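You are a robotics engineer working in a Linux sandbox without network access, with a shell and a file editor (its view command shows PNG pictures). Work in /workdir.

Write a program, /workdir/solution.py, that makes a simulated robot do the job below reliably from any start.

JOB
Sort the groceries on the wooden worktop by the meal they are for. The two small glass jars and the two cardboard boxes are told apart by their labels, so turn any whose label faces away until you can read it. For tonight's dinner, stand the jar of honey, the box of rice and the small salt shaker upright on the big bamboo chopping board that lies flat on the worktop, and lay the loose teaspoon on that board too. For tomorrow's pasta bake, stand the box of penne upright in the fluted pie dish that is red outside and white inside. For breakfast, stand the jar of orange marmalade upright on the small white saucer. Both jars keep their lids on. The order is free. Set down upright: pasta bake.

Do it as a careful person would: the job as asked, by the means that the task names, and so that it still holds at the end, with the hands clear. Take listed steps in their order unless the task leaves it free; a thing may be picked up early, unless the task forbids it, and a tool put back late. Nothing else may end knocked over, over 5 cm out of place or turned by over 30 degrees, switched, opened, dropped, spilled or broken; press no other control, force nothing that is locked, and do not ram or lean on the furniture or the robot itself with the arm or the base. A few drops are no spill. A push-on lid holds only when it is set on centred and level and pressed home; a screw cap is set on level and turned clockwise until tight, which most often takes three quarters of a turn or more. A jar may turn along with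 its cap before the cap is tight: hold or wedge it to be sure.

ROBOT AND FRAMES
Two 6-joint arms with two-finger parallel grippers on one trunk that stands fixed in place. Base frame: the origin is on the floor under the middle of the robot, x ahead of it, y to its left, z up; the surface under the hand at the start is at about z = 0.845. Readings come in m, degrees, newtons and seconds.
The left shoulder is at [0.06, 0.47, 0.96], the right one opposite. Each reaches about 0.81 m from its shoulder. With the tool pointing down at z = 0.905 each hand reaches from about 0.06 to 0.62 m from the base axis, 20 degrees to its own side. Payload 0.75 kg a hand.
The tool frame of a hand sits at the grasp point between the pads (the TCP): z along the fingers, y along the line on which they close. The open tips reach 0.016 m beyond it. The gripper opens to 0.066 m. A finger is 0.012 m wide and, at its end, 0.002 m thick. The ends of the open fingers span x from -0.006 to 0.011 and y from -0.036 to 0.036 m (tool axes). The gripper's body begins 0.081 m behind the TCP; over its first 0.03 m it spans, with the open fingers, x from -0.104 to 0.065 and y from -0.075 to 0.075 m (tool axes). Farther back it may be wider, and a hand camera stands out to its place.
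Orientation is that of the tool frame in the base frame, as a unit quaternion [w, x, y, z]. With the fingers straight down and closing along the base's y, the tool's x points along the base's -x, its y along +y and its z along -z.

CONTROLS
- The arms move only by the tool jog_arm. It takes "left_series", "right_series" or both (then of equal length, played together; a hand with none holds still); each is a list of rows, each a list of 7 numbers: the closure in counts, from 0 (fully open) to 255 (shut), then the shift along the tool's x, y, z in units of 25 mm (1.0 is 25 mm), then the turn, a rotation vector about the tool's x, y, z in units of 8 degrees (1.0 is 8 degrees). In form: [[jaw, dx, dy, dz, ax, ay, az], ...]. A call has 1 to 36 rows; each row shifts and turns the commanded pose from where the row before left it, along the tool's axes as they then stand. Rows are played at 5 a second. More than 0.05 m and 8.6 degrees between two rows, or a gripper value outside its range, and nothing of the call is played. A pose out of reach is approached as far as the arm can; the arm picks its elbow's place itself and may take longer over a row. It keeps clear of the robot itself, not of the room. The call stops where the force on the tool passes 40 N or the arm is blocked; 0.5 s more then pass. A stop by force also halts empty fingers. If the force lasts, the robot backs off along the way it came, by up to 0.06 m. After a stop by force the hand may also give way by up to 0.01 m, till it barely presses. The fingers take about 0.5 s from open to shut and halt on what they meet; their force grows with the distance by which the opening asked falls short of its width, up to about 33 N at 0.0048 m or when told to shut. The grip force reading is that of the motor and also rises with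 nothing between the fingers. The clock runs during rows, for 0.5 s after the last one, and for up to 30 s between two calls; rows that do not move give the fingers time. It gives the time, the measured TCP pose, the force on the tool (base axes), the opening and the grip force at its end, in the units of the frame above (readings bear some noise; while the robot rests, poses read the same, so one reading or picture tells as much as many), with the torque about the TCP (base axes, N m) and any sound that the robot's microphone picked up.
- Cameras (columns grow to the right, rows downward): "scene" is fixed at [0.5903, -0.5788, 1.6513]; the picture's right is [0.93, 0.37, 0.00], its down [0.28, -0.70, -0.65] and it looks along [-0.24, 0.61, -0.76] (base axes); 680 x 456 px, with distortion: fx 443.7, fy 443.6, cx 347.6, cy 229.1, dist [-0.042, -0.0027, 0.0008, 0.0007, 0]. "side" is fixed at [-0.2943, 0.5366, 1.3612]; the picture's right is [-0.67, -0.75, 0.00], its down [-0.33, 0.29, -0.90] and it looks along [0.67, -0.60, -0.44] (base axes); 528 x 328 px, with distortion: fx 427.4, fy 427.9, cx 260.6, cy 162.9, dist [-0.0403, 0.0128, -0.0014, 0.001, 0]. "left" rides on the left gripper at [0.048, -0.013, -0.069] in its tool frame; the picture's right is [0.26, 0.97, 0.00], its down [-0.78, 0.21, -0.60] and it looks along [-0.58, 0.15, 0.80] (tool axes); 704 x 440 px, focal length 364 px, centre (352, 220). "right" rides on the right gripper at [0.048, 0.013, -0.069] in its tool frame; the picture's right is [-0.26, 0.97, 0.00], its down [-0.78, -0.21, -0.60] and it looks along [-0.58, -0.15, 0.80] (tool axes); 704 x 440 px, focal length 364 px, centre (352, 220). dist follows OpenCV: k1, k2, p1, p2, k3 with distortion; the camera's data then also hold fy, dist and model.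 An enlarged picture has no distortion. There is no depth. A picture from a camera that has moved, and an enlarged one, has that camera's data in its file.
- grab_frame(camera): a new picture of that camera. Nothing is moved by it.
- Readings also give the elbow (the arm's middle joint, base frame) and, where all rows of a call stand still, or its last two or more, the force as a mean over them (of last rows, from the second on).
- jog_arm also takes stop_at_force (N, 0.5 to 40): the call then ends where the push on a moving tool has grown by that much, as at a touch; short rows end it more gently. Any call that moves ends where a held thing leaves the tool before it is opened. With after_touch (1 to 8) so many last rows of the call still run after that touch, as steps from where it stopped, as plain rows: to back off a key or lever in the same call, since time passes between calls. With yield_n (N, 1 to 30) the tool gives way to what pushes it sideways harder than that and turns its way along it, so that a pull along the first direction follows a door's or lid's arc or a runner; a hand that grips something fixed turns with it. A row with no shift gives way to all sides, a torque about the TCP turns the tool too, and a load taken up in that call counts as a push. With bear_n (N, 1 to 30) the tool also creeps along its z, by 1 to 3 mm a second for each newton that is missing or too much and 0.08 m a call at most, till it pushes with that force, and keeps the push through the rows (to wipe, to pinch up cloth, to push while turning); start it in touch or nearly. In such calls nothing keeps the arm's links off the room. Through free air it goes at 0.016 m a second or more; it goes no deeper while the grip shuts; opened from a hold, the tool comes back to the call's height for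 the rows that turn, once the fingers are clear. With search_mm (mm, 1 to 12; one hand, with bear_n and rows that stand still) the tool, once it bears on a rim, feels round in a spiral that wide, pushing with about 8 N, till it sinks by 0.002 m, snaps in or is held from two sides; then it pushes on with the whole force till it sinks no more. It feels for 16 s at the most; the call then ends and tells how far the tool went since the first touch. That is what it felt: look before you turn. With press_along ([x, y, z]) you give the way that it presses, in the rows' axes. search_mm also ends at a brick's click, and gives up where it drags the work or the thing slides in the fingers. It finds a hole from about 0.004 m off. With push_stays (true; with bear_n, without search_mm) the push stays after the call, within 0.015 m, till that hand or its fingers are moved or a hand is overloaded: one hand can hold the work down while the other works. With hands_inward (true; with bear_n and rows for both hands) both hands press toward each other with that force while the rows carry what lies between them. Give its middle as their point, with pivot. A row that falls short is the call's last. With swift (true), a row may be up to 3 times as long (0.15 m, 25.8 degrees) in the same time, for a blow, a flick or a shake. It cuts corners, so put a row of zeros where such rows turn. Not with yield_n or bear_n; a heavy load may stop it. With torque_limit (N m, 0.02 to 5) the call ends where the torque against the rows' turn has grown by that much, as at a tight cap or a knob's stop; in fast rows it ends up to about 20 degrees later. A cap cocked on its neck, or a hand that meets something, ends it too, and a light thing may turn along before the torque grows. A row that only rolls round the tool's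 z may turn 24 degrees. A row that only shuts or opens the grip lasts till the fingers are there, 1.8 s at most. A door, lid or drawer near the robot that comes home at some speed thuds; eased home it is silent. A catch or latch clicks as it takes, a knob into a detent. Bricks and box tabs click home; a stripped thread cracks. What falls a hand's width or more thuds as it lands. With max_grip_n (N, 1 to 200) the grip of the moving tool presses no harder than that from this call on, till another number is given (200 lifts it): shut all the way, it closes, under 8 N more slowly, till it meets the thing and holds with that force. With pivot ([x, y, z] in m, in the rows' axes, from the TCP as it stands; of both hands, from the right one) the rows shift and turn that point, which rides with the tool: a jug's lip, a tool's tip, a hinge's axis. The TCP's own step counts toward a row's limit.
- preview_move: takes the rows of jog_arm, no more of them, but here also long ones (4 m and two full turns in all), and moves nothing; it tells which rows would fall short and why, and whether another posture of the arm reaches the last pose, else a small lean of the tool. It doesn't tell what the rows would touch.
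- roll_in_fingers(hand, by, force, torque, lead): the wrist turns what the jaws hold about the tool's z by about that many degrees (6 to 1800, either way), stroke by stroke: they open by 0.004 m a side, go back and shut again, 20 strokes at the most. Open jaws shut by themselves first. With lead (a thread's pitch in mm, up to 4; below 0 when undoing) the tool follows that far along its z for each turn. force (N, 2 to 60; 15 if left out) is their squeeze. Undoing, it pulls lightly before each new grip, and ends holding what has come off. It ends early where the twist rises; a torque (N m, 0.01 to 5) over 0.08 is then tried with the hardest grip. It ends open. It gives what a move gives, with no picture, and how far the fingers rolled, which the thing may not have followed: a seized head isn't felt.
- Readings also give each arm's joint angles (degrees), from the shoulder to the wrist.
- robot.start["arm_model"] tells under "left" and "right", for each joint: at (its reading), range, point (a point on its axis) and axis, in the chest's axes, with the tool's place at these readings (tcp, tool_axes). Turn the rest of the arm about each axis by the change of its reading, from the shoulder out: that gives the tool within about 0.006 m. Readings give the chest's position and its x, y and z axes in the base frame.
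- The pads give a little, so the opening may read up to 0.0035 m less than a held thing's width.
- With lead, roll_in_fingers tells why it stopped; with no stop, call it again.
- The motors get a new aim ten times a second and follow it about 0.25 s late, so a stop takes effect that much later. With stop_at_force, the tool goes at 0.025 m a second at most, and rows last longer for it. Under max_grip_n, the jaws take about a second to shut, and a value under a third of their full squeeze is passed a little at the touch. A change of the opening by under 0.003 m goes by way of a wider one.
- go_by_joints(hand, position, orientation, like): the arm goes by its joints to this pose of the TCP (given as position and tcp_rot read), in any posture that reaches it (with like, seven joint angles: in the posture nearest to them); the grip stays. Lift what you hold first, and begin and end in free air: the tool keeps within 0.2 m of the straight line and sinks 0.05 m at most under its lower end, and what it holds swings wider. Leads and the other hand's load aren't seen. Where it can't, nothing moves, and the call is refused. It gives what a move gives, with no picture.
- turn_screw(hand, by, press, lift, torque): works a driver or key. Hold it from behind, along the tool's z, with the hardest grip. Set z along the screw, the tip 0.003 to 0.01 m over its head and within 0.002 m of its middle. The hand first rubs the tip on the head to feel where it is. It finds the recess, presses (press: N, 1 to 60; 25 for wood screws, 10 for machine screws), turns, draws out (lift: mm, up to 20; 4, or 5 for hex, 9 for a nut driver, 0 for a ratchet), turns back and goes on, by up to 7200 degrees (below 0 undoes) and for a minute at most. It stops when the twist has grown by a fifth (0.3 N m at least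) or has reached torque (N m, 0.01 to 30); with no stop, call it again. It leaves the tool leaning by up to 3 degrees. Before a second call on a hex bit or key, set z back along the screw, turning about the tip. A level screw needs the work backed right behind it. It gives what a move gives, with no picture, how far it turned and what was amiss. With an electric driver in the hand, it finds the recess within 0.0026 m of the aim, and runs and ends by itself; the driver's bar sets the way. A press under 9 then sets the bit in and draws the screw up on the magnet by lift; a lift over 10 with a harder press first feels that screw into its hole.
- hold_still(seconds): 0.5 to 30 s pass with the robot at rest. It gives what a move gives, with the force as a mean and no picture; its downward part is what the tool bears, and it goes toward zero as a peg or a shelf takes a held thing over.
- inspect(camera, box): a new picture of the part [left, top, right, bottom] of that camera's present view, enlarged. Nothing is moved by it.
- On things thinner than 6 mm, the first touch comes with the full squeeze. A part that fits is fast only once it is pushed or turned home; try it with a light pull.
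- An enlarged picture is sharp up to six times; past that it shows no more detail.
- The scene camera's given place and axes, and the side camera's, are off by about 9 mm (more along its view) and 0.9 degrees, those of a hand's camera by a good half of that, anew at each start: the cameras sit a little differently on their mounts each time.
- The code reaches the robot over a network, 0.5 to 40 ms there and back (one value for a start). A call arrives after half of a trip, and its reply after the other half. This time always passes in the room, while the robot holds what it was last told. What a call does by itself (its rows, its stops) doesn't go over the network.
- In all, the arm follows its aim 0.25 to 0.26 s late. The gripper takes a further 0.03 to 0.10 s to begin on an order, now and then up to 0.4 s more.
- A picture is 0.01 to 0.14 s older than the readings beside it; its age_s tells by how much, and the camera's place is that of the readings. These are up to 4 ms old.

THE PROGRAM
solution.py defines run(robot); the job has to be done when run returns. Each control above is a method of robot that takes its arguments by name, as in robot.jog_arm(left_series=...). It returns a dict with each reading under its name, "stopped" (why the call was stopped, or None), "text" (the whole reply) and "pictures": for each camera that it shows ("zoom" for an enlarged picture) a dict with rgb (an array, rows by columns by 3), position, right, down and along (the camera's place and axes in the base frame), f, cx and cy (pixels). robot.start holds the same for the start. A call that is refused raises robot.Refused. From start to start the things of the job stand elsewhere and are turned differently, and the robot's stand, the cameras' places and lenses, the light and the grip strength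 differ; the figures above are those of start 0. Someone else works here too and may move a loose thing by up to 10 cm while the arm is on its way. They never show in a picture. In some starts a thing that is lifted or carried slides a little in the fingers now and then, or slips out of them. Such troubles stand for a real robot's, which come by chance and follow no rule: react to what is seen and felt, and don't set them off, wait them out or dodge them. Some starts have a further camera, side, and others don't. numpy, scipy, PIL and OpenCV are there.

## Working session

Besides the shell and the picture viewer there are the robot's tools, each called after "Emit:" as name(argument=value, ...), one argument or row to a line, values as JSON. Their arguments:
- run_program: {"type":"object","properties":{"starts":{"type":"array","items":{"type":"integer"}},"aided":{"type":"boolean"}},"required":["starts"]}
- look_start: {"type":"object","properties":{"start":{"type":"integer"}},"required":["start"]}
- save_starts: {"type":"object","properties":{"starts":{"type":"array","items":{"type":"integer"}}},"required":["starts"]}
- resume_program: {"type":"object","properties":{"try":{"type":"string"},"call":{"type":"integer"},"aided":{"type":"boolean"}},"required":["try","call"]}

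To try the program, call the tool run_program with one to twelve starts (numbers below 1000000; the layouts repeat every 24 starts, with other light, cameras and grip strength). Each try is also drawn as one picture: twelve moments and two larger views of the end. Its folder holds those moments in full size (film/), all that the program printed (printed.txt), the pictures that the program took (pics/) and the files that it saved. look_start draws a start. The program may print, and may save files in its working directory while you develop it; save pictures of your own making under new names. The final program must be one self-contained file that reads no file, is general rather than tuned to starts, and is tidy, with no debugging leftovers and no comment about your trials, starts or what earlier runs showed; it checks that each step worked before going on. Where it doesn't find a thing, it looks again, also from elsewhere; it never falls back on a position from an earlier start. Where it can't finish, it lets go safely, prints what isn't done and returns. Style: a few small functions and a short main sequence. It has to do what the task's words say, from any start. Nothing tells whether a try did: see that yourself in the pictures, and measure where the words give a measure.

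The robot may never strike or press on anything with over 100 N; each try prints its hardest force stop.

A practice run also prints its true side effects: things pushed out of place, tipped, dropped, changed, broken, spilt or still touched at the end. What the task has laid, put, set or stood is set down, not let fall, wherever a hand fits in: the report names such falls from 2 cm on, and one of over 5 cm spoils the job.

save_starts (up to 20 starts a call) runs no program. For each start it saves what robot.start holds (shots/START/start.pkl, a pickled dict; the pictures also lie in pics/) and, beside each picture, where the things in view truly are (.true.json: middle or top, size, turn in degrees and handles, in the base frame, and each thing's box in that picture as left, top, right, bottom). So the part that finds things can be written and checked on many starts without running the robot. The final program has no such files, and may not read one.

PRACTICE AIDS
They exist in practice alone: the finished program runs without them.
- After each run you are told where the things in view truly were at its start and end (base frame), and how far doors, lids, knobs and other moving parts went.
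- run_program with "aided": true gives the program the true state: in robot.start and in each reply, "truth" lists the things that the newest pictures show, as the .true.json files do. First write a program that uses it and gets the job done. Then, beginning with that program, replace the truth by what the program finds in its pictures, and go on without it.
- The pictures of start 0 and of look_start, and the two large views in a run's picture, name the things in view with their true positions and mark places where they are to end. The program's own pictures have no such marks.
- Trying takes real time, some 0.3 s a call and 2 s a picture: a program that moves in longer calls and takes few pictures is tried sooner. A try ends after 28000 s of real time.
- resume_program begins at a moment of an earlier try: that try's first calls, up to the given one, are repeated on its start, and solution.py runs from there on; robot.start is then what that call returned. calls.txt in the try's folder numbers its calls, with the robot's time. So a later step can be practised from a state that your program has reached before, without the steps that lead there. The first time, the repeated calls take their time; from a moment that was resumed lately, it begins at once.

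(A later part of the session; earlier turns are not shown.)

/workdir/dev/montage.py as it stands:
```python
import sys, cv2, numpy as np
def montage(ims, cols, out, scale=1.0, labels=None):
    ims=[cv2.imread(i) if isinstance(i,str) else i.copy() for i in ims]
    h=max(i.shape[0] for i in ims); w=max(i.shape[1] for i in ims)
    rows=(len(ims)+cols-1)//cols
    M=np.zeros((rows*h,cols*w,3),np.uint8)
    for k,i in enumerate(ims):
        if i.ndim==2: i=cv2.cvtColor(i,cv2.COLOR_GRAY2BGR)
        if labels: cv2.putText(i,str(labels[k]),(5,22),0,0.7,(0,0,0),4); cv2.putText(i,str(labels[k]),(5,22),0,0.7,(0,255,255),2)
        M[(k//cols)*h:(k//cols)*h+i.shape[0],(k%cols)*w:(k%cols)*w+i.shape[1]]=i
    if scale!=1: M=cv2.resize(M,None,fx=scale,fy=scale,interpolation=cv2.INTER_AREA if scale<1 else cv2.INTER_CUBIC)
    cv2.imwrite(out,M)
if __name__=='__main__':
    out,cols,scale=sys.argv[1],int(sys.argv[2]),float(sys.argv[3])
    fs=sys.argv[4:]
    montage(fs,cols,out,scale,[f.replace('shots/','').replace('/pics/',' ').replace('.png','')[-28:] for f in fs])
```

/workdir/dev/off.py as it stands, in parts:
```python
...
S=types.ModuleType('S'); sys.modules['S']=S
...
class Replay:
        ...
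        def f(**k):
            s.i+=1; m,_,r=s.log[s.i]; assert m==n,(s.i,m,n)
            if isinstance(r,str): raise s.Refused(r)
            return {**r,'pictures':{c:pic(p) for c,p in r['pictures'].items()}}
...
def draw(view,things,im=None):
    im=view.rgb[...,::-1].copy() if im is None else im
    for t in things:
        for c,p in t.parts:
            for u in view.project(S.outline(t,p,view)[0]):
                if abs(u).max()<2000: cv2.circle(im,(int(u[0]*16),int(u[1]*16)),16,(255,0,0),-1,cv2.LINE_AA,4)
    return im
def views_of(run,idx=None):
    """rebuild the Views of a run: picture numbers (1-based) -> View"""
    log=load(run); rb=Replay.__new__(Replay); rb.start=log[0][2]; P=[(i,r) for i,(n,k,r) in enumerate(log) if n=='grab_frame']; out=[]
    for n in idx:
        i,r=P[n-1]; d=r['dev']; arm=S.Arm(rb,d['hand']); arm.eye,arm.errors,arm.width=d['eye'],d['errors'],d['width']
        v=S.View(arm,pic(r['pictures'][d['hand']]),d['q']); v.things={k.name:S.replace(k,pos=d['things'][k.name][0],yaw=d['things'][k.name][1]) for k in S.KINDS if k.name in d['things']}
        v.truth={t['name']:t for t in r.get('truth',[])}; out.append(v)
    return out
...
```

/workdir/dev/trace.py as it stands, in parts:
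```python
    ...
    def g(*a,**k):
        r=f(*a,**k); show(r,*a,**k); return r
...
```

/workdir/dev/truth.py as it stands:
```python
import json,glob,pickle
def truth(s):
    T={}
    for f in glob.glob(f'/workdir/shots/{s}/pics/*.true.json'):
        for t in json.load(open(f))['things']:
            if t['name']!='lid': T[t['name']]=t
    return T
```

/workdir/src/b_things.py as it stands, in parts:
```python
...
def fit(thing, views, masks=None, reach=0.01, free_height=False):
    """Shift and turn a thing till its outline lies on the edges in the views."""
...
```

```bash
cd /workdir && cat src/c_plan.py src/d_job.py
```

```text
# ---------------------------------------------------------------- planning

PAD = np.array([0.004, 0, 0.008])  # middle of the pads, in tool axes
HEADINGS = np.arange(-180, 180, 15.0)
RISE = np.r_[UP, 0, 0]


@dataclass
class Grip:
    """How a kind of thing is held."""
    height: float  # of the pads over the thing's foot
    hover: float   # from how much higher the hand comes down
    lift: float    # room under the carried thing, which may slide down in the fingers
    leans: tuple
    width: tuple   # least and greatest opening with the thing in hand
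    mass: float
    opening: float = OPENING
    shifts: tuple = (0,)  # of the pads along the thing


GRIPS = {
    "penne": Grip(0.152, 0.06, 0.028, (40, 50, 58, 66), (0.042, 0.062), 0.45),
    "rice": Grip(0.135, 0.06, 0.028, (20, 30, 40, 50, 58), (0.035, 0.054), 0.5),
    "marmalade": Grip(0.098, 0.025, 0.018, (0, 15, 30, 40), (0.054, 0.064), 0.4),
    "honey": Grip(0.091, 0.025, 0.018, (0, 15, 30, 40, 50), (0.053, 0.063), 0.4),
    "salt": Grip(0.06, 0.045, 0.028, (0, 15, 30, 40, 50), (0.024, 0.045), 0.1),
    "fallen": Grip(0.019, 0.045, 0.028, (-50, -20, 0, 15, 30, 40), (0.024, 0.045), 0.1, 0.052),
    "teaspoon": Grip(0.009, 0.035, 0.018, (-30, -15, 0, 15, 30), (0.0005, 0.015), 0.02,
                     0.026, (0, 0.015, -0.03, -0.05)),
}


def grip_for(thing):
    return GRIPS.get(thing.form, GRIPS[thing.name])


def hand_points(opening):
    """Points on the fingers, the rails, both camera mounts and the wrist, in tool axes."""
    def block(*ranges):
        return list(itertools.product(*(np.linspace(*r) for r in ranges)))

    fingers = [(0.004 + x * (0.007 + 0.3 * back), y * (opening / 2 + 0.003 + 0.42 * back),
                0.016 - back) for back, x, y in block((0, 0.09, 5), (-1, 1, 2), (-1, 1, 2))]
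    return np.array(fingers + block((-0.02, 0.02, 2), (-0.075, 0.075, 5), (-0.115, -0.081, 2))
                    + block((0.065, 0.065, 1), (-0.03, 0.03, 2), (-0.11, -0.075, 2))
                    + block((-0.114, -0.065, 2), (-0.026, 0.026, 2), (-0.15, -0.09, 2))
                    + block((-0.04, 0.04, 2), (-0.035, 0.035, 2), (-0.23, -0.15, 2)))


def clearance(hand, joints, obstacles, opening=OPENING):
    """Least distance from the hand and the forearm to the obstacles, for each posture."""
    pos, rot = forward(hand, joints)
    elbow = shoulder(hand) + UPPER_ARM * (spin(2, SIDE[hand] * joints[..., 0])
                                          @ spin(1, joints[..., 1] + ELBOW_SET))[..., 2]
    forearm = np.linspace(pos - HAND * rot[..., 2], elbow, 6, axis=-2)
    points = pos[..., None, :] + hand_points(opening) @ np.swapaxes(rot, -1, -2)
    gaps = [points[..., 20:, 2].min(-1) - TABLE - 0.02]
    for thing in obstacles:
        gaps += [thing.distance(points).min(-1), thing.distance(forearm).min(-1) - 0.04]
    return np.where(reachable(joints), np.min(gaps, 0), -1)


def crowding(gap):
    """Cost of passing something at this distance."""
    return np.where(gap < 0.004, np.inf, 10 * ramp(gap, 0.035, 0) ** 2 + 15 * ramp(gap, 0.014, 0))


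@dataclass
class Hold:
    """A way of holding a thing. Its stations are x, y, z of the thing's foot, heading and pitch."""
    hand: str
    thing: Thing
    heading: float
    lean: float
    shift: float

    @property
    def grip(self):
        return grip_for(self.thing)

    @property
    def start(self):
        return np.r_[self.thing.pos, self.heading, 0]

    def turned(self, stations):
        return spin(2, self.thing.yaw + stations[..., 3] - self.heading)

    def put(self, station):
        """The thing as it stands at a station."""
        return replace(KIND[self.thing.name] if station[4] else self.thing, pos=station[:3].copy(),
                       yaw=self.thing.yaw + station[3] - self.heading)

    def pose(self, stations, rise=0.0):
        rot = tool_axes(stations[..., 3], self.lean + stations[..., 4])
        pads = stations[..., :3] + self.turned(stations) @ [self.shift, 0, self.grip.height]
        stood_up = ramp(abs(stations[..., 4:]), 0, 45) * (self.thing.size[0] / 2 - self.grip.height)
        return pads + (rise + stood_up) * UP - rot @ PAD, rot

    def joints(self, stations, rise=0.0):
        return inverse(self.hand, *self.pose(stations, rise))

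    def foot(self, stations):
        """Points around the thing's foot."""
        length, width, _ = self.thing.size
        rim = (rings((width / 2, 0))[::5] if self.thing.round else
               np.vstack([slab(part * length, width, 0) for part in (1, 0.6, 0.2)]))
        return stations[..., None, :3] + rim @ np.swapaxes(self.turned(stations), -1, -2)

    def room(self, stations, obstacles):
        """Least distance from the thing to the obstacles."""
        foot = self.foot(stations)
        return np.min([other.distance(foot).min(-1) for other in obstacles], 0, initial=1)

    def cost(self, stations, obstacles):
        """Cost for the hand of taking or leaving the thing at each station."""
        joints, hover = self.joints(stations), self.joints(stations, self.grip.hover + 0.01)
        gap = clearance(self.hand, np.array([joints, hover]), obstacles, self.grip.opening).min(0)
        gap[abs(hover - joints).max(-1) > 40] = -1
        wrist_ahead = -self.pose(stations)[1][..., 0, 2]
        return np.fmin(
            crowding(gap) + 20 * ramp(wrist_ahead, 0.1, 0.6) + 6 * ramp(hover[..., 2], 60, 28) ** 2
            + ramp(joints[..., 4], 30, 8) + ramp(abs(joints[..., 5]), 155, 171), np.inf)


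def others(things, thing):
    return [other for other in things.values() if other.name != thing.name]


def around(place, things):
    """These things, but for a base under that place."""
    return [thing for thing in things if not (thing.floor and thing.beyond_rim(place) < 0)]


def sidestep(hold, obstacles):
    """The nearest station just off the ground from which a thing rises clear of its neighbours."""
    shifts = rings((0, 0.004), (0.012, 0.004), (0.024, 0.004))[::5]
    stations = spread_out(hold.thing.pos + shifts, [hold.heading])
    room = hold.room(stations - 0.03 * RISE, around(hold.thing.pos, obstacles))
    return stations[np.minimum(room, 0.01).argmax()]


def spread_out(places, headings=HEADINGS):
    """Stations with each of the headings at each of the places."""
    attitudes = [(heading, 0) for heading in headings]
    return np.c_[np.repeat(places, len(headings), 0), np.tile(attitudes, (len(places), 1))]


def legs(corners, step=0.022):
    """Stations along the straight lines from corner to corner."""
    return np.vstack([corners[0]] + [
        np.linspace(a, b, 2 + int(max(np.linalg.norm((b - a)[:3]) / step, *abs(b - a)[3:] / 7)))[1:]
        for a, b in zip(corners, corners[1:])])


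def route(hold, goal, obstacles):
    """Cost and corners of the lowest clear way to the goal: aside, up, across and down."""
    start, lift = sidestep(hold, obstacles), hold.grip.lift
    across = np.r_[spin(2, bearing(goal - start))[:, 1], 0, 0]
    best = np.inf, None
    for extra, detour, unwind in itertools.product((0, 0.012, 0.037, 0.07, 0.11, 0.19),
                                                   (0, -0.05, 0.05, -0.1, 0.1, -0.16, 0.16),
                                                   (0, -360, 360)):
        end = goal + [0, 0, 0, unwind, 0]
        cost = 2500 * extra**2 + 5 * abs(detour) + abs(end[3] - start[3]) / 200
        if cost > best[0] or abs(end[3] - start[3]) > 300:
            continue
        corners = np.array([start, start, (start + end) / 2 + detour * across, end, end])
        corners[1:4, 2] = max(hold.thing.pos[2], end[2]) + lift + extra
        stations = legs(corners + np.outer([lift, 0, 0, 0, lift], RISE))
        joints = hold.joints(np.vstack([hold.start, stations]))
        if reachable(joints).all() and abs(np.diff(joints, axis=0)).max() < 25:
            hand_gap = clearance(hold.hand, joints[1:], obstacles, hold.grip.width[1]).min()
            thing_gap = hold.room(stations - (lift - 0.018) * RISE, obstacles).min()
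            cost += crowding(min(hand_gap, thing_gap) + 0.004)
            best = min(best, (cost, corners), key=lambda option: option[0])
    return best


def plan(thing, goals, things):
    """Cost, hold and station of the best move of a thing to one of the goals."""
    grip, obstacles = grip_for(thing), others(things, thing)
    headings = HEADINGS if thing.round else wrap(thing.yaw + np.array([0, 180, -6, 6, 174, 186]))
    skew = 0 if thing.round else abs(wrap(headings - thing.yaw, 180))
    options = []
    for hand, lean, shift in itertools.product(SIDE, grip.leans, grip.shifts):
        holds = Hold(hand, thing, headings, lean, shift)
        takes = holds.cost(spread_out([thing.pos], headings), around(thing.pos, obstacles))
        takes += skew / 2 + abs(lean) / 40 + 200 * abs(shift)
        for i in np.argsort(takes)[:min(12, np.sum(takes < 100))]:
            hold = Hold(hand, thing, headings[i], lean, shift)
            options += [(takes[i] + cost, hold, goal)
                        for cost, goal in endings(hold, goals, things)]
    best = np.inf, None, None
    for cost, hold, goal in sorted(options, key=lambda option: option[0])[:100]:
        if cost + 1.3 < best[0]:
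            cost += route(hold, goal, obstacles)[0]
            best = min(best, (cost, hold, goal), key=lambda option: option[0])
    return best


def endings(hold, goals, things):
    """The three most promising goals for a hold, each after its cost."""
    stations, costs = goals(hold, things)
    if not len(stations):
        return []
    beside = around(stations[0, :3], others(things, hold.thing))
    costs += hold.cost(stations, beside) + crowding(hold.room(stations, beside) + 0.004)
    twist = abs(hold.joints(stations)[:, 5] - hold.joints(hold.start)[5])
    ranks = np.argsort(costs + 10 * ramp(twist, 90, 300) ** 2 + twist / 300)
    return [(costs[k], stations[k]) for k in ranks[:3] if costs[k] < 100]


PLACES = {"penne": "pie dish", "rice": "board", "honey": "board", "teaspoon": "board",
          "salt": "board", "marmalade": "saucer"}
# What goes farthest back is best taken first: the cost of taking each thing ahead of its turn.
TURNS = {"penne": 0, "rice": 12, "honey": 24, "teaspoon": 36, "salt": 42.5, "marmalade": 60}
# Where each thing would best be on the board: ahead of its middle, to the left, and how urgently.
BOARD_SPOTS = {"rice": (0.06, 0, 100), "honey": (-0.045, 0.058, 100),
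               "teaspoon": (-0.122, -0.045, 20), "salt": (-0.025, -0.07, 40)}
BOARD_HOLES = np.array([[-0.147, 0.088, 0], [0.147, -0.088, 0]])  # whichever way round it lies


def into_middle(hold, things):
    """Goal stations in the middle of a round base, and their costs."""
    base = things[PLACES[hold.thing.name]]
    return spread_out([base.pos + base.floor * UP]), 0


def onto_board(hold, things):
    """Goals that are well on the board and clear of its hole."""
    board, (*spot, urgency) = things["board"], BOARD_SPOTS[hold.thing.name]
    lengthwise, liked = replace(board, yaw=wrap(board.yaw, 180)), np.r_[spot, board.floor]
    shifts = grid(0.02, 0, (-0.16, 0.101), (-0.14, 0.141)).reshape(-1, 3)
    stations = spread_out(lengthwise.placed(liked + shifts))
    foot = hold.foot(stations)
    margin = -board.beyond_rim(foot).max(-1)
    hole = np.linalg.norm((foot[:, :, None] - board.placed(BOARD_HOLES))[..., :2], axis=-1)
    keep = (margin > 0.014) & (hole.min((1, 2)) > 0.03) & reachable(hold.joints(stations))
    astray = np.linalg.norm(stations[:, :3] - lengthwise.placed(liked), axis=1)
    return stations[keep], (urgency * astray + 2 * ramp(margin, 0.025, 0.014))[keep]


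def halfway(hold, things):
    """Goals on the bare worktop, from where the thing can be taken in another way."""
    places = grid(0.03, TABLE, (0.28, 0.44), (-0.21, 0.22)).reshape(-1, 3)
    bare = np.min([thing.beyond_rim(places) for thing in things.values()], 0) > 0.03
    stations = spread_out(places[bare])
    liked = 0.34, things[PLACES[hold.thing.name]].pos[1] / 2
    return stations, 30 * np.linalg.norm(stations[:, :2] - liked, axis=1)


def stand_up(hold, things):
    """Goals that stand a fallen thing up or, failing that, lay it with its top to the left arm."""
    lying, costs = halfway(hold, things)
    top = wrap(hold.thing.yaw - hold.heading)
    standing = lying + [0, 0, 0, 0, 90 if abs(top) < 90 else -90]
    return np.r_[standing, lying], np.r_[costs, costs + 30 + abs(wrap(lying[:, 3] + top - 130)) / 5]


def toward_robot(thing):
    return bearing([-0.2, 0, 0] - thing.pos)


def label_forward(hold, things):
    """Goals that leave a jar where it is, with its label toward the robot."""
    askew = np.arange(-30, 31, 15)
    headings = wrap(hold.heading + toward_robot(hold.thing) - hold.thing.yaw + askew)
    place = sidestep(hold, others(things, hold.thing))
    return spread_out([[*place[:2], hold.thing.pos[2]]], headings), abs(askew) / 30


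def next_move(things, names, unread):
    """The easiest move, with a liking for whose turn it is; a move halfway is the last resort."""
    moves = [(name, label_forward if name in unread else
              stand_up if things[name].form == "fallen" else
              onto_board if PLACES[name] == "board" else into_middle) for name in names]
    best = np.inf, None, None
    for name, goals in moves + [(name, halfway) for name in names]:
        if TURNS[name] < best[0] and not (best[1] and goals is halfway):
            cost, hold, goal = plan(things[name], goals, things)
            best = min(best, (cost + TURNS[name], hold, goal), key=lambda option: option[0])
    return best[1:]


# ---------------------------------------------------------------- looking

class Worktop:
    """Both arms, and what their cameras have found."""

    def __init__(self, robot):
        self.arms = {name: Arm(robot, name) for name in SIDE}
        self.anchors, self.latest, self.things, self.wariness = [], {}, {}, 0.55
        self.unread, self.set_down = set(), set()

    def explore(self):
        """Look all round with both hands, calibrate their cameras and find the things."""
        for arm in self.arms.values():
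            withdraw(arm)
        views = []
        for arm in self.arms.values():
            arm.set_exposure()
            shots = []
            for lookout in LOW_LOOKOUTS + LOOKOUTS:
                arm.swing(posture(arm.name, *lookout))
                shots.append((arm.picture(), arm.joints))
            arm.eye = eye_from_fingers([shot[0] for shot in shots[len(LOW_LOOKOUTS):]], arm.eye)
            views += [View(arm, *shot) for shot in shots]
            self.latest[arm] = views[-1]
        self.settle(views, JOINT_OFFSET, 0.12)
        self.anchors = views
        self.update(find(views, {}))
        self.read_labels(views, list(self.things))

    def settle(self, views, offset, gate):
        """Place the views by the grain, and keep each arm's joint errors for its next moves."""
        same_arm = [[one.arm is other.arm for other in views] for one in views]
        spread = np.kron(same_arm, np.diag(offset**2)) + np.diag(np.tile(JOINT_PLAY**2, len(views)))
        register(views, self.anchors, spread, gate)
        for arm in {view.arm for view in views}:
            arm.errors = np.mean([view.errors for view in views if view.arm is arm], 0)

    def look(self, arm, lookout=None):
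        if lookout:
            arm.swing(posture(arm.name, *lookout))
        self.latest[arm] = view = View(arm, arm.picture(), arm.joints)
        self.settle([view], JOINT_PLAY / 2, 0.025)
        return view

    def survey(self):
        """Check that all things are where expected; if not, look from more and more places."""
        views = [self.look(arm) for arm in self.arms.values()]
        found = track(views, self.things)
        for lookouts in (LOOKOUTS[1:5:2], LOW_LOOKOUTS[::2] + LOOKOUTS[::2]):
            if len(found) < len(KINDS):
                for arm in self.arms.values():
                    views += [self.look(arm, lookout) for lookout in lookouts]
                    self.look(arm, REST)
                found = find(views, self.things)
        self.update(found)

    def update(self, found):
        """Take over new places; labels are read anew unless one of two like things has stayed."""
        steady = {thing.form for name, thing in found.items()
                  if name in self.things and self.things[name].beyond_rim(thing.pos) < 0}
        self.unread |= {kind.name for kind in KINDS if kind.ink and kind.form not in steady}
        self.things = found

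    def disturbed(self, busy_arm, *ignored):
        """Whether the idle hand sees that a thing was moved; each alarm makes it less ready to."""
        before, = (view for arm, view in self.latest.items() if arm is not busy_arm)
        mask, = masked([before], ignored)
        now = before.arm.picture()["rgb"]
        moved = any(likeness(before.rgb, now, mask * silhouette(thing, before)) < self.wariness
                    for thing in self.things.values())
        self.wariness -= 0.1 * moved
        return moved

    def read_labels(self, views, names):
        """Read the labels that face the robot, and name the things by them."""
        for name in (name for name in names if name in self.unread and name in self.things):
            thing = self.things[name]
            if not faces_away(thing):
                masks = open_sight(views, thing, others(self.things, thing))
                if says := read_label(thing, views, masks):
                    self.unread.discard(says)
                    self.rename(name, says)

    def rename(self, name, says):
        """Swap the names of two like things if a label says so."""
        sources = {says: name, name: says}
        seen = {kind: self.things.get(sources.get(kind.name, kind.name)) for kind in KINDS}
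        self.things = {kind.name: replace(kind, pos=thing.pos, yaw=thing.yaw)
                       for kind, thing in seen.items() if thing}


def faces_away(thing):
    """The boxes are printed on both sides, so only a jar's label can."""
    return thing.form == "jar" and abs(wrap(thing.yaw - toward_robot(thing))) > 60


def read_closely(top, name):
    """Hold a camera in front of a label and read it."""
    thing = top.things[name]
    heading = toward_robot(thing)
    if thing.form == "box":
        heading += wrap(thing.yaw + 90 - heading, 180)
    pos = np.r_[thing.pos[:2], TABLE + 0.29] + 0.19 * spin(2, heading)[:, 0]
    arm = top.arms["left" if pos[1] > 0 else "right"]
    joints = inverse(arm.name, pos, tool_axes(heading, 0))
    if not reachable(joints):
        raise Setback("no camera gets in front of its label")
    arm.swing(joints)
    views = [top.look(arm)]
    arm.swing(posture(arm.name, *REST))
    top.things[name] = thing = fit(thing, views)
    if thing.form == "jar":
        masks = open_sight(views, thing, others(top.things, thing))
        thing.yaw = label_direction(thing, views, masks)
    unread = len(top.unread)
    if thing.match > 0.25:
        top.read_labels(views, [name])
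    if len(top.unread) == unread:
        raise Setback("its label could not be read")


# ---------------------------------------------------------------- handling

def withdraw(arm):
    """Lift an empty hand over everything and take it to where it overlooks the worktop."""
    for _ in range(3):
        path = way_up(arm.name, arm.joints + arm.errors)
        if len(path) < 2 or arm.follow(path, relax=False):
            break
    arm.swing(posture(arm.name, *REST))
    arm.grip(OPENING)


def line_up(top, hold):
    """Hover over a thing and correct the hand's place by close looks. Returns the new hold."""
    arm, expected = top.arms[hold.hand], hold.thing
    path = way_up(arm.name, hold.joints(hold.start, hold.grip.hover))[::-1]
    arm.swing(path[0])
    arm.grip(hold.grip.opening)
    if not arm.follow(path):
        raise Setback("the way down was blocked")
    leeway = np.clip((hold.grip.opening - hold.grip.width[1]) / 3, 0.0008, 0.003)
    for reach in (0.012, 0.005, 0.005, 0.005):
        thing = fit(hold.thing, [top.look(arm)], reach=reach)
        if thing.match < 0.17 or np.linalg.norm(thing.pos - expected.pos) > 0.015:
            raise Setback("it is not where it was seen")
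        hold = replace(hold, thing=thing, heading=hold.heading + thing.yaw - hold.thing.yaw)
        pos, rot = hold.pose(hold.start, hold.grip.hover)
        if (abs((arm.pose()[0] - pos) @ rot) < [0.003, leeway, 0.004]).all():
            break
        arm.move(pos, rot)
    return hold


def holding(arm, hold):
    return arm.jaw == SHUT and hold.grip.width[0] < arm.width < hold.grip.width[1]


def grasp(arm, hold):
    arm.follow(hold.joints(hold.start, np.linspace(hold.grip.hover, 0, 9)[:, None]), learn=0)
    if np.linalg.norm(arm.pose()[0] - hold.pose(hold.start)[0]) > 0.005:
        raise Setback("the fingers did not get down beside it")
    arm.grip(0)
    if not holding(arm, hold):
        raise Setback("the fingers did not close on it")
    arm.load = hold.grip.mass


def carry(arm, hold, stations):
    """Carry a thing on along the stations, a little higher after each stop. False if blocked."""
    for rise in (0, 0.012, 0.024):
        path = hold.joints(stations, rise)
        reached = np.linalg.norm(path[:-1] - arm.joints - arm.errors, axis=1).argmin()
        arrived = arm.follow(path[reached:], relax=False)
        if not holding(arm, hold):
            raise Setback("it slipped out of the fingers")
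        if arrived:
            return True
    return False


def lower(arm, hold):
    """Lower a held thing in short steps till the hand stops sinking or presses on it."""
    pos, rot = arm.pose()
    heights = [pos[2]]
    for depth in np.arange(0, 0.25, 0.002):
        arm.follow(inverse(arm.name, pos - np.outer([depth, depth + 0.002], UP), rot), False, 0)
        heights.append(arm.pose()[0][2])
        rests = len(heights) > 3 and heights[-4] - heights[-1] < 0.0015
        if rests or arm.force[2] > 22 or not holding(arm, hold):
            return


def let_go(arm, hold):
    """Set down what the hand bears, open it and take it away."""
    if arm.load and holding(arm, hold):
        lower(arm, hold)
    arm.load, arm.drift = 0.0, np.zeros(6)
    arm.move(*arm.pose())
    arm.grip(hold.grip.opening)
    pos, rot = arm.pose()
    path = inverse(arm.name, *straight((pos, rot), (pos + hold.grip.hover * UP, rot), 0.008, 5))
    if reachable(path[1:]).any():
        arm.follow(path[:1 + reachable(path[1:]).sum()], relax=False)
    withdraw(arm)


def sunk(top, hold, station):
    """How far a held thing hangs below its station, as it may have slid down in the fingers."""
    seen = fit(hold.put(station), [top.look(top.arms[hold.hand])], reach=0.012, free_height=True)
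    return np.clip(station[2] - seen.pos[2] - 0.002, 0, 0.02) * RISE


def transfer(top, hold, goal):
    """Take a thing to the goal, or back again if its way or its place has changed."""
    arm, name = top.arms[hold.hand], hold.thing.name
    top.set_down.discard(name)
    try:
        hold = line_up(top, hold)
        _, corners = route(hold, goal, others(top.things, hold.thing))
        if corners is None or top.disturbed(arm):
            raise Setback("its way is not as planned")
        grasp(arm, hold)
        if not carry(arm, hold, legs([hold.start, *corners[:2]], 0.007)):
            raise Setback("it could not be lifted")
        across = corners[1:4] + sunk(top, hold, corners[1])
        arrived = carry(arm, hold, legs([corners[1], *across]))
        if not arrived or top.disturbed(arm, hold.thing, hold.put(corners[3])):
            carry(arm, hold, legs(across[::-1]))
            raise Setback("its way or its place is not as planned")
        nearly_down = corners[4] + 0.012 * RISE + sunk(top, hold, across[-1])
        carry(arm, hold, legs([across[-1], nearly_down], 0.004))
    finally:
        let_go(arm, hold)
    top.things[name] = hold.put(goal)
    top.set_down.add(name)


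# ---------------------------------------------------------------- the job

ATTEMPTS = 8    # steps for each thing
IDLE_LOOKS = 3  # further looks when no step is possible


def is_done(top, name):
    thing, base = top.things.get(name), top.things.get(PLACES[name])
    if not thing or not base or name in top.unread or name not in top.set_down:
        return False
    margin = -base.beyond_rim(thing.placed(thing.hull())).max()
    return thing.form != "fallen" and margin > (0.025 if base.round else 0.002)


def undone(top):
    return [name for name in PLACES if not is_done(top, name)]


def step(top, names):
    """Read one label or move one thing. Returns its name, or None if nothing can be done."""
    legible = [name for name in names if name in top.unread and not faces_away(top.things[name])]
    hold, goal = (None, None) if legible else next_move(top.things, names, top.unread)
    name = legible[0] if legible else hold and hold.thing.name
    try:
        if legible:
            read_closely(top, name)
        elif hold:
            transfer(top, hold, goal)
    except Setback as setback:
        print(f"{name}: {setback}")
        del top.things[name]
    return name


def sort_groceries(top):
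    """Take one step at a time and look at its outcome, till nothing more can be done."""
    attempts = Counter()
    while undone(top) and attempts[None] < IDLE_LOOKS:
        names = [name for name in undone(top)
                 if attempts[name] < ATTEMPTS and {name, PLACES[name]} <= top.things.keys()]
        attempts[step(top, names)] += 1
        top.survey()


def run(robot):
    top = Worktop(robot)
    try:
        top.explore()
        sort_groceries(top)
    except robot.Refused as refusal:
        print(f"The robot refused a call: {refusal}")
    left = [f"{name} on the {PLACES[name]}" for name in undone(top)]
    print("Not done: " + ", ".join(left) if left else "All sorted.")
```

```bash
cd /workdir && cat mk.sh && ls dev && cat dev/off.py dev/trace.py dev/wrap.py dev/cal.py | head -220; ls runs | tail -12
```

```text
#!/bin/sh
cd /workdir; cat src/*.py $1 dev/trace.py dev/wrap.py > solution.py; python3 -c "import solution"
ba.py
ba2.py
ba_004_start0.pkl
ba_004_start1.pkl
ba_004_start14.pkl
ba_004_start6.pkl
big.py
cal.py
carry.py
cols.py
cover.py
ed.py
errfit.py
eye.py
fall.py
fing.py
fing2.py
fric.py
gain.py
ih2.py
ih3.py
ih4.py
inhand.py
kin.py
lay.py
like.py
like2.py
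low.py
montage.py
mount_004_start0.pkl
mount_004_start1.pkl
mount_004_start14.pkl
mount_004_start6.pkl
moved.py
off.py
sol_004_start0.pkl
sol_004_start1.pkl
sol_004_start14.pkl
sol_004_start6.pkl
sum.py
t1.py
t10.py
t11.py
t12.py
t2.py
t3.py
t4.py
t5.py
t6.py
t7.py
t8.py
t9.py
t_force.py
t_hand.py
t_survey.py
touch.py
trace.py
truth.py
unwrap.py
wrap.py
x_fall.py
x_resume.py
"""offline helpers: load the sources and a run's log"""
import sys,glob,pickle,types,os,time; sys.path.insert(0,'/workdir/dev')
import numpy as np, cv2
from montage import montage
from truth import truth
np.set_printoptions(suppress=True,linewidth=200,precision=3)
S=types.ModuleType('S'); sys.modules['S']=S
_src=''.join(open(f).read() for f in sorted(glob.glob('/workdir/src/*.py'))); open('/tmp/S.py','w').write(_src)
exec(compile(_src,'/tmp/S.py','exec'),S.__dict__)
NAMES={'penne':'pasta box','rice':'fragrant rice box','marmalade':'orange marmalade jar','honey':'honey jar','pie dish':'pie dish','saucer':'saucer','salt':'salt shaker','board':'bamboo chopping board','teaspoon':'teaspoon'}
def load(run):
    d=f'/workdir/runs/{run}'; log=pickle.load(open(d+'/log.pkl','rb'))
    fs=sorted((f for f in glob.glob(d+'/pics/*.png') if '/000_' not in f),key=lambda f:int(os.path.basename(f).split('_')[0])); i=0
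    for n,k,r in log[1:]:
        if isinstance(r,dict):
            for c,p in r['pictures'].items(): p['file']=fs[i]; i+=1
    return log
def pic(p): return {**p,'rgb':cv2.imread(p['file'])[...,::-1].copy()} if p['rgb'] is None else p
class Replay:
    class Refused(Exception): pass
    def __init__(s,run): s.log=load(run); s.start=s.log[0][2]; s.i=0
    def __getattr__(s,n):
        def f(**k):
            s.i+=1; m,_,r=s.log[s.i]; assert m==n,(s.i,m,n)
            if isinstance(r,str): raise s.Refused(r)
            return {**r,'pictures':{c:pic(p) for c,p in r['pictures'].items()}}
        return f
def draw(view,things,im=None):
    im=view.rgb[...,::-1].copy() if im is None else im
    for t in things:
        for c,p in t.parts:
            for u in view.project(S.outline(t,p,view)[0]):
                if abs(u).max()<2000: cv2.circle(im,(int(u[0]*16),int(u[1]*16)),16,(255,0,0),-1,cv2.LINE_AA,4)
    return im
def views_of(run,idx=None):
    """rebuild the Views of a run: picture numbers (1-based) -> View"""
    log=load(run); rb=Replay.__new__(Replay); rb.start=log[0][2]; P=[(i,r) for i,(n,k,r) in enumerate(log) if n=='grab_frame']; out=[]
    for n in idx:
        i,r=P[n-1]; d=r['dev']; arm=S.Arm(rb,d['hand']); arm.eye,arm.errors,arm.width=d['eye'],d['errors'],d['width']
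        v=S.View(arm,pic(r['pictures'][d['hand']]),d['q']); v.things={k.name:S.replace(k,pos=d['things'][k.name][0],yaw=d['things'][k.name][1]) for k in S.KINDS if k.name in d['things']}
        v.truth={t['name']:t for t in r.get('truth',[])}; out.append(v)
    return out
def files(run): return [p['file'] for n,k,r in load(run)[1:] if isinstance(r,dict) for p in r['pictures'].values()]


# ---- development tracing
_T=open('trace.txt','w',buffering=1); _L=[None]
_N={'penne':'pasta box','rice':'fragrant rice box','marmalade':'orange marmalade jar','honey':'honey jar','pie dish':'pie dish','saucer':'saucer','salt':'salt shaker','board':'bamboo chopping board','teaspoon':'teaspoon'}
def _p(*a): print('[%d p%d]'%(len(_L[0].log)-1,sum(n in('grab_frame','inspect') for n,k,r in _L[0].log)),*a,file=_T)
def _err(t):
    q=_L[0].truth.get(_N[t.name])
    return '%s %.2f '%('FALLEN' if t.form=='fallen' else t.name[:5],t.match)+('e(%.0f,%.0f)'%tuple((t.pos[:2]-q['centre'][:2])*1e3) if q else '(%.0f,%.0f)'%tuple(t.pos[:2]*1e3))
def _after(owner,name,show):
    f=owner[name] if isinstance(owner,dict) else getattr(owner,name)
    def g(*a,**k):
        r=f(*a,**k); show(r,*a,**k); return r
    owner.__setitem__(name,g) if isinstance(owner,dict) else setattr(owner,name,g)
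_after(Arm,'__init__',lambda r,s,robot,n:_L.__setitem__(0,robot))
_after(globals(),'find',lambda r,v,*a:_p('FIND',len(v),' | '.join(map(_err,r.values())),'MISSING',[k.name for k in KINDS if k.name not in r]))
_after(globals(),'fit',lambda r,t,v,*a,**k:len(v)==1 and _p('  fit',_err(r),'shift',((r.pos-t.pos)*1e3).round(1),'%.1f'%(r.yaw-t.yaw),'errs',v[0].errors.round(2)))
_after(globals(),'plan',lambda r,t,*a:_p('PLAN',t.name,'%.1f'%r[0],r[1] and (r[1].hand,r[1].lean,round(r[1].heading)),r[2]))
def _sf(r,s,path,*a,**k):
    p,R=forward(s.name,path[-1]); _p('    follow',len(path),'' if r else 'HALT','at',p.round(3),'off',((s.pose()[0]-p)*1e3).round(1),'dq',(s.joints+s.errors-path[-1]).round(1),'F',s.force.round(0),'w %.1f'%(s.width*1e3))
_after(Arm,'follow',_sf)
_after(Arm,'grip',lambda r,s,j,**k:_p('    grip',j,'w %.1f'%(s.width*1e3),s.pose()[0].round(4)))
_after(globals(),'track',lambda r,v,*a:_p('TRACK',len(v),' | '.join(map(_err,r.values())),'MISSING',[k.name for k in KINDS if k.name not in r]))
_after(globals(),'label_direction',lambda r,t,v,m:_p('LABELDIR',t.name,len(v),r,'true',_L[0].truth and (_L[0].truth[_N[t.name]]['yaw']-90)%360))
_after(globals(),'paint',lambda r,s,n,c,*a:len(s)<70 and _p('  paint',c,'%.0f %.2f'%(r[0].sum(),r[1].sum()/(r[0].sum()+10))))
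_after(globals(),'read_label',lambda r,t,v,m:_p('LABEL',t.name,'says',r))
_after(Setback,'__init__',lambda r,s,m:_p('SETBACK',m))
_after(Arm,'finish',lambda r,s,reply,aim:_L[0].log[-1][2].update(dev=dict(hand=s.name,aim=inverse(s.name,*s.aim),q=s.joints,lead=s.lead,load=s.load,errors=s.errors,drift=s.drift)))
_after(Worktop,'look',lambda v,s,*a:_L[0].log[-1][2].update(dev=dict(hand=v.arm.name,q=v.joints,errors=v.errors,eye=v.arm.eye,width=v.width,things={n:(t.pos,t.yaw) for n,t in s.things.items()})))
_LK=[]
_after(globals(),'likeness',lambda r,*a:_LK.append(r))
def _sd(r,s,*a):
    _p('DISTURBED' if r else 'calm',' '.join('%s %.2f'%(t[:5],v) for t,v in zip(s.things,_LK))); _LK.clear()
_after(Worktop,'disturbed',_sd)
_after(globals(),'sunk',lambda r,top,h,st:_p('  SUNK %.0f'%(r[2]*1e3),_L[0].truth and [_L[0].truth[_N[h.thing.name]].get(k) for k in ('tilt','foot_top_z')],'%.3f'%st[2]))
_after(Arm,'set_exposure',lambda r,s:_p('GAIN %.2f'%s.gain))


# ---- development wrapper
import pickle as _pickle, time as _time, traceback as _tb
np.set_printoptions(suppress=True, linewidth=200, precision=4)
class _Logger:
    def __init__(s, robot): s._r=robot; s.start=robot.start; s.Refused=robot.Refused; s.log=[('start',{},robot.start)]; s.truth={t['name']:t for t in robot.start.get('truth',[])}
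    def __getattr__(s, n):
        def f(**k):
            try: r=getattr(s._r,n)(**k)
            except s.Refused as e: s.log.append((n,k,str(e))); raise
            q=dict(r); q['pictures']={c:{**p,'rgb':None} for c,p in r.get('pictures',{}).items()}
            s.log.append((n,k,q)); s.last=r
            if r.get('truth'): s.truth={**s.truth,**{t['name']:t for t in r['truth']}}
            ex={a:r[a] for a in r if a not in s.start and 'mean' not in a and 'allow' not in a and a not in('taken','truth','stops so far') and 'times' not in a}
            if r['stopped'] or ex: _p('   STOP', n, r['stopped'] or ex)
            return r
        return f
_run=run
def run(robot):
    L=_Logger(robot); t=_time.time()
    try: _run(L)
    except Exception: print(_tb.format_exc())
    _pickle.dump(L.log,open('log.pkl','wb')); print('real s %.0f cpu %.0f'%(_time.time()-t,_time.process_time()))
"""replay the calibration of runs with the present sources; print errors against the truth"""
from off import *
class Cal:
    """plays back only the calibration pictures of a run"""
    class Refused(Exception): pass
    def __init__(s,run):
        s.log=load(run); s.start=s.log[0][2]
        P=[i for i,(n,k,r) in enumerate(s.log) if n=='grab_frame']
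        old=s.log[P[9]][1]['camera']=='right'
        s.P=[P[0]]+P[:9]+[P[9]]+P[9:18] if old else P[:20]; s.k=0
    def go_by_joints(s,**k): return {**s.log[s.P[s.k]-1][2],'stopped':None}
    hold_still=go_by_joints
    def grab_frame(s,camera):
        r=s.log[s.P[s.k]][2]; s.k+=1; return {**r,'pictures':{c:pic(p) for c,p in r['pictures'].items()}}
def calibrated(run):
    S.withdraw=lambda a:None; top=S.Worktop(Cal(run)); top.explore(); return top
if __name__=='__main__':
  for run in sys.argv[1:]:
    top=calibrated(run); T=truth(int(run.split('start')[1])%24)
    E={n:(q.pos[:2]-T[NAMES[n]]['centre'][:2])*1e3 for n,q in top.things.items()}; m=np.median(list(E.values()),0)
    print(run,m.round(0),' '.join('%s %.2f(%.0f)'%(n[:3],q.match,np.linalg.norm(E[n]-m)) for n,q in top.things.items()),len(top.things),''.join(u[0] for u in top.unread),flush=True); del top
022_start109
023_start107
024_start107
025_start107
026_start54
026_start57
026_start59
026_start63
026_start67
026_start70
026_start77
026_start84
```

```bash
cd /workdir && cat runs/026_start57/printed.txt | head -30; grep -n "rice" runs/026_start57/trace.txt | head -40 | cut -c1-220
```

```text
rice: it is not where it was seen
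rice: it is not where it was seen
rice: it is not where it was seen
rice: it is not where it was seen
rice: it is not where it was seen
rice: it is not where it was seen
rice: it is not where it was seen
rice: it is not where it was seen
teaspoon: it is not where it was seen
Not done: rice on the board
real s 845 cpu 176
7:[62 p20] TRACK 18  MISSING ['penne', 'rice', 'marmalade', 'honey', 'pie dish', 'saucer', 'salt', 'board', 'teaspoon']
10:[62 p20] FIND 18 penne 0.58 e(0,-0) | rice 0.63 e(0,3) | marma 0.65 e(0,0) | honey 0.57 e(1,1) | pie d 0.67 e(3,-0) | sauce 0.65 e(-0,1) | salt 0.67 e(-0,0) | board 0.45 e(0,1) | teasp 0.74 e(-0,2) MISSING []
16:[62 p20] LABEL rice says rice
24:[68 p22] calm penne 0.96 rice 0.98 marma 0.92 honey 0.91 pie d 0.98 sauce 0.97 salt 0.92 board 0.95 teasp 0.92
31:[76 p24] calm penne 1.00 rice 0.98 marma 0.92 honey 0.91 pie d 0.96 sauce 0.97 salt 0.82 board 0.94 teasp 0.93
48:[96 p27] TRACK 2 penne 0.41 e(0,0) | rice 0.61 e(0,3) | marma 0.66 e(-1,0) | honey 0.63 e(1,3) | pie d 0.77 e(1,0) | sauce 0.67 e(1,-0) | salt 0.72 e(-0,0) | board 0.46 e(1,-0) | teasp 0.80 e(-0,2) MISSING []
49:[96 p27] PLAN rice 3.2 ('left', 58, -77) [  0.6513   0.12     0.863  -45.       0.    ]
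52:[100 p28]   fit rice 0.26 e(4,-11) shift [  3.8 -14.    0. ] -0.2 errs [ 0.58  0.32 -0.01 -1.46  0.07 -2.48]
54:[103 p29]   fit rice 0.32 e(4,-12) shift [ 0.2 -1.2  0. ] 0.0 errs [ 0.49  0.32  0.   -1.43  0.21 -2.55]
61:[111 p31] TRACK 2 penne 0.47 e(0,0) | marma 0.65 e(-1,0) | honey 0.63 e(1,3) | pie d 0.76 e(1,0) | sauce 0.64 e(1,-0) | salt 0.74 e(-0,0) | board 0.46 e(0,-0) | teasp 0.82 e(-0,2) MISSING ['rice']
62:[129 p37] TRACK 6 penne 0.45 e(0,0) | marma 0.66 e(-1,0) | honey 0.57 e(0,2) | pie d 0.71 e(1,-0) | sauce 0.66 e(1,-0) | salt 0.70 e(-0,0) | board 0.44 e(0,1) | teasp 0.77 e(-0,2) MISSING ['rice']
63:[129 p37] FIND 6 penne 0.45 e(0,0) | rice 0.67 e(0,3) | marma 0.66 e(-1,0) | honey 0.57 e(0,2) | pie d 0.71 e(1,-0) | sauce 0.66 e(1,-0) | salt 0.70 e(-0,0) | board 0.44 e(0,1) | teasp 0.77 e(-0,2) MISSING []
64:[129 p37] PLAN rice 3.2 ('left', 58, -77) [  0.65     0.1212   0.863  -45.       0.    ]
67:[133 p38]   fit rice 0.26 e(4,-11) shift [  3.6 -13.4   0. ] -0.2 errs [ 0.58  0.26  0.03 -1.46  0.04 -2.49]
69:[136 p39]   fit rice 0.32 e(4,-13) shift [ 0.4 -2.   0. ] 0.0 errs [ 0.53  0.3   0.   -1.46  0.14 -2.56]
76:[144 p41] TRACK 2 penne 0.47 e(0,0) | marma 0.66 e(-1,0) | honey 0.63 e(0,2) | pie d 0.76 e(1,-0) | sauce 0.65 e(1,-0) | salt 0.72 e(-0,0) | board 0.45 e(0,-0) | teasp 0.83 e(-0,2) MISSING ['rice']
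77:[162 p47] TRACK 6 penne 0.44 e(0,0) | marma 0.67 e(-1,0) | honey 0.58 e(0,2) | pie d 0.72 e(1,-0) | sauce 0.66 e(1,-0) | salt 0.70 e(-0,0) | board 0.45 e(0,1) | teasp 0.78 e(-0,2) MISSING ['rice']
78:[162 p47] FIND 6 penne 0.44 e(0,0) | rice 0.67 e(0,3) | marma 0.67 e(-1,0) | honey 0.58 e(0,2) | pie d 0.72 e(1,-0) | sauce 0.66 e(1,-0) | salt 0.70 e(-0,0) | board 0.45 e(0,1) | teasp 0.78 e(-0,2) MISSING []
79:[162 p47] PLAN rice 3.2 ('left', 58, -77) [  0.65     0.1212   0.863  -45.       0.    ]
82:[166 p48]   fit rice 0.26 e(4,-11) shift [  3.6 -13.4   0. ] -0.2 errs [ 0.59  0.28  0.   -1.48  0.03 -2.47]
84:[169 p49]   fit rice 0.32 e(4,-13) shift [ 0.5 -1.9  0. ] -0.1 errs [ 0.57  0.29  0.04 -1.43  0.01 -2.48]
91:[177 p51] TRACK 2 penne 0.45 e(0,0) | marma 0.68 e(-1,0) | honey 0.63 e(0,2) | pie d 0.77 e(0,1) | sauce 0.65 e(1,0) | salt 0.72 e(-0,0) | board 0.46 e(0,-0) | teasp 0.81 e(-0,2) MISSING ['rice']
92:[195 p57] TRACK 6 penne 0.43 e(0,0) | marma 0.67 e(-1,0) | honey 0.57 e(0,2) | pie d 0.72 e(1,-0) | sauce 0.66 e(1,-0) | salt 0.69 e(-0,0) | board 0.45 e(0,1) | teasp 0.77 e(-0,2) MISSING ['rice']
93:[195 p57] FIND 6 penne 0.43 e(0,0) | rice 0.67 e(0,3) | marma 0.67 e(-1,0) | honey 0.57 e(0,2) | pie d 0.72 e(1,-0) | sauce 0.66 e(1,-0) | salt 0.69 e(-0,0) | board 0.45 e(0,1) | teasp 0.77 e(-0,2) MISSING []
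94:[195 p57] PLAN rice 3.2 ('left', 58, -77) [  0.65     0.1212   0.863  -45.       0.    ]
97:[199 p58]   fit rice 0.26 e(4,-12) shift [  3.8 -14.6   0. ] -0.2 errs [ 0.57  0.32 -0.02 -1.48  0.08 -2.49]
104:[207 p60] TRACK 2 penne 0.47 e(0,0) | marma 0.68 e(-1,0) | honey 0.62 e(0,2) | pie d 0.76 e(1,-0) | sauce 0.65 e(1,-0) | salt 0.74 e(-0,1) | board 0.45 e(0,-0) | teasp 0.82 e(-0,2) MISSING ['rice']
105:[225 p66] TRACK 6 penne 0.43 e(0,0) | marma 0.67 e(-1,0) | honey 0.57 e(0,2) | pie d 0.72 e(1,-0) | sauce 0.65 e(1,-0) | salt 0.70 e(-0,1) | board 0.44 e(0,1) | teasp 0.77 e(-0,2) MISSING ['rice']
106:[225 p66] FIND 6 penne 0.43 e(0,0) | rice 0.67 e(0,3) | marma 0.67 e(-1,0) | honey 0.57 e(0,2) | pie d 0.72 e(1,-0) | sauce 0.65 e(1,-0) | salt 0.70 e(-0,1) | board 0.44 e(0,1) | teasp 0.77 e(-0,2) MISSING []
107:[225 p66] PLAN rice 3.2 ('left', 58, -77) [  0.65     0.1212   0.863  -45.       0.    ]
110:[229 p67]   fit rice 0.26 e(4,-11) shift [  3.6 -13.8   0. ] -0.2 errs [ 0.58  0.3  -0.04 -1.53  0.07 -2.46]
112:[232 p68]   fit rice 0.32 e(4,-12) shift [ 0.4 -1.4  0. ] 0.0 errs [ 0.56  0.36 -0.02 -1.4   0.14 -2.61]
119:[240 p70] TRACK 2 penne 0.47 e(0,0) | marma 0.66 e(-1,0) | honey 0.64 e(0,2) | pie d 0.76 e(1,-0) | sauce 0.65 e(1,-0) | salt 0.75 e(-0,1) | board 0.45 e(0,-0) | teasp 0.82 e(-0,2) MISSING ['rice']
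120:[258 p76] TRACK 6 penne 0.43 e(0,0) | marma 0.67 e(-1,0) | honey 0.58 e(0,2) | pie d 0.71 e(1,-0) | sauce 0.65 e(1,-0) | salt 0.71 e(-0,1) | board 0.45 e(0,1) | teasp 0.77 e(-0,2) MISSING ['rice']
121:[258 p76] FIND 6 penne 0.43 e(0,0) | rice 0.67 e(0,3) | marma 0.67 e(-1,0) | honey 0.58 e(0,2) | pie d 0.71 e(1,-0) | sauce 0.65 e(1,-0) | salt 0.71 e(-0,1) | board 0.45 e(0,1) | teasp 0.77 e(-0,2) MISSING []
122:[258 p76] PLAN rice 3.2 ('left', 58, -77) [  0.65     0.1212   0.863  -45.       0.    ]
125:[262 p77]   fit rice 0.26 e(4,-12) shift [  3.8 -14.6   0. ] -0.2 errs [ 0.58  0.29 -0.08 -1.6   0.12 -2.29]
132:[270 p79] TRACK 2 penne 0.48 e(0,0) | marma 0.68 e(-1,0) | honey 0.63 e(1,3) | pie d 0.77 e(0,1) | sauce 0.66 e(1,0) | salt 0.74 e(-0,1) | board 0.46 e(0,-0) | teasp 0.82 e(-0,2) MISSING ['rice']
133:[288 p85] TRACK 6 penne 0.44 e(0,0) | marma 0.67 e(-1,0) | honey 0.57 e(0,2) | pie d 0.72 e(1,-0) | sauce 0.66 e(1,-0) | salt 0.70 e(-0,1) | board 0.44 e(0,1) | teasp 0.77 e(-0,2) MISSING ['rice']
134:[288 p85] FIND 6 penne 0.44 e(0,0) | rice 0.66 e(0,3) | marma 0.67 e(-1,0) | honey 0.57 e(0,2) | pie d 0.72 e(1,-0) | sauce 0.66 e(1,-0) | salt 0.70 e(-0,1) | board 0.44 e(0,1) | teasp 0.77 e(-0,2) MISSING []
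```

```bash
cd /workdir && cat dev/montage.py && cat > /tmp/a.py <<'E'
import sys; sys.path.insert(0,'dev')
from off import *
vs=views_of('026_start57',[28,29])
ims=[]
for v in vs:
    t=v.things['rice']; f=S.fit(t,[v],reach=0.012); g=S.fit(t,[v],reach=0.004)
    print(t.pos,t.yaw,f.pos,f.yaw,f.match,g.pos,g.yaw,g.match,v.truth.get('fragrant rice box'))
    ims+= [draw(v,[t]),draw(v,[f])]
v=vs[0]
ims=ims[:2]+[cv2.cvtColor(v.classes[c],cv2.COLOR_GRAY2BGR) for c in('dark','card')]
cv2.imwrite('/tmp/m.png',np.vstack([np.hstack(ims[:2]),np.hstack(ims[2:])]))
E
python3 /tmp/a.py
```

```text
import sys, cv2, numpy as np
def montage(ims, cols, out, scale=1.0, labels=None):
    ims=[cv2.imread(i) if isinstance(i,str) else i.copy() for i in ims]
    h=max(i.shape[0] for i in ims); w=max(i.shape[1] for i in ims)
    rows=(len(ims)+cols-1)//cols
    M=np.zeros((rows*h,cols*w,3),np.uint8)
    for k,i in enumerate(ims):
        if i.ndim==2: i=cv2.cvtColor(i,cv2.COLOR_GRAY2BGR)
        if labels: cv2.putText(i,str(labels[k]),(5,22),0,0.7,(0,0,0),4); cv2.putText(i,str(labels[k]),(5,22),0,0.7,(0,255,255),2)
        M[(k//cols)*h:(k//cols)*h+i.shape[0],(k%cols)*w:(k%cols)*w+i.shape[1]]=i
    if scale!=1: M=cv2.resize(M,None,fx=scale,fy=scale,interpolation=cv2.INTER_AREA if scale<1 else cv2.INTER_CUBIC)
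    cv2.imwrite(out,M)
if __name__=='__main__':
    out,cols,scale=sys.argv[1],int(sys.argv[2]),float(sys.argv[3])
    fs=sys.argv[4:]
    montage(fs,cols,out,scale,[f.replace('shots/','').replace('/pics/',' ').replace('.png','')[-28:] for f in fs])
[0.35  0.269 0.845] 103.01775830321023 [0.354 0.255 0.845] 102.81846863533863 0.2600054 [0.351 0.267 0.845] 102.81846863533863 0.31689662 {'name': 'fragrant rice box', 'centre': [0.35, 0.266, 0.93], 'size': [0.115, 0.048, 0.17], 'yaw': -77.0, 'tilt': 0, 'foot_top_z': [0.845, 1.015]}
[0.35  0.269 0.845] 103.01775830321023 [0.351 0.267 0.845] 102.81846863533863 0.37888595 [0.351 0.267 0.845] 102.7520387460481 0.38624695 {'name': 'fragrant rice box', 'centre': [0.35, 0.266, 0.93], 'size': [0.115, 0.048, 0.17], 'yaw': -77.0, 'tilt': 0, 'foot_top_z': [0.845, 1.015]}
```

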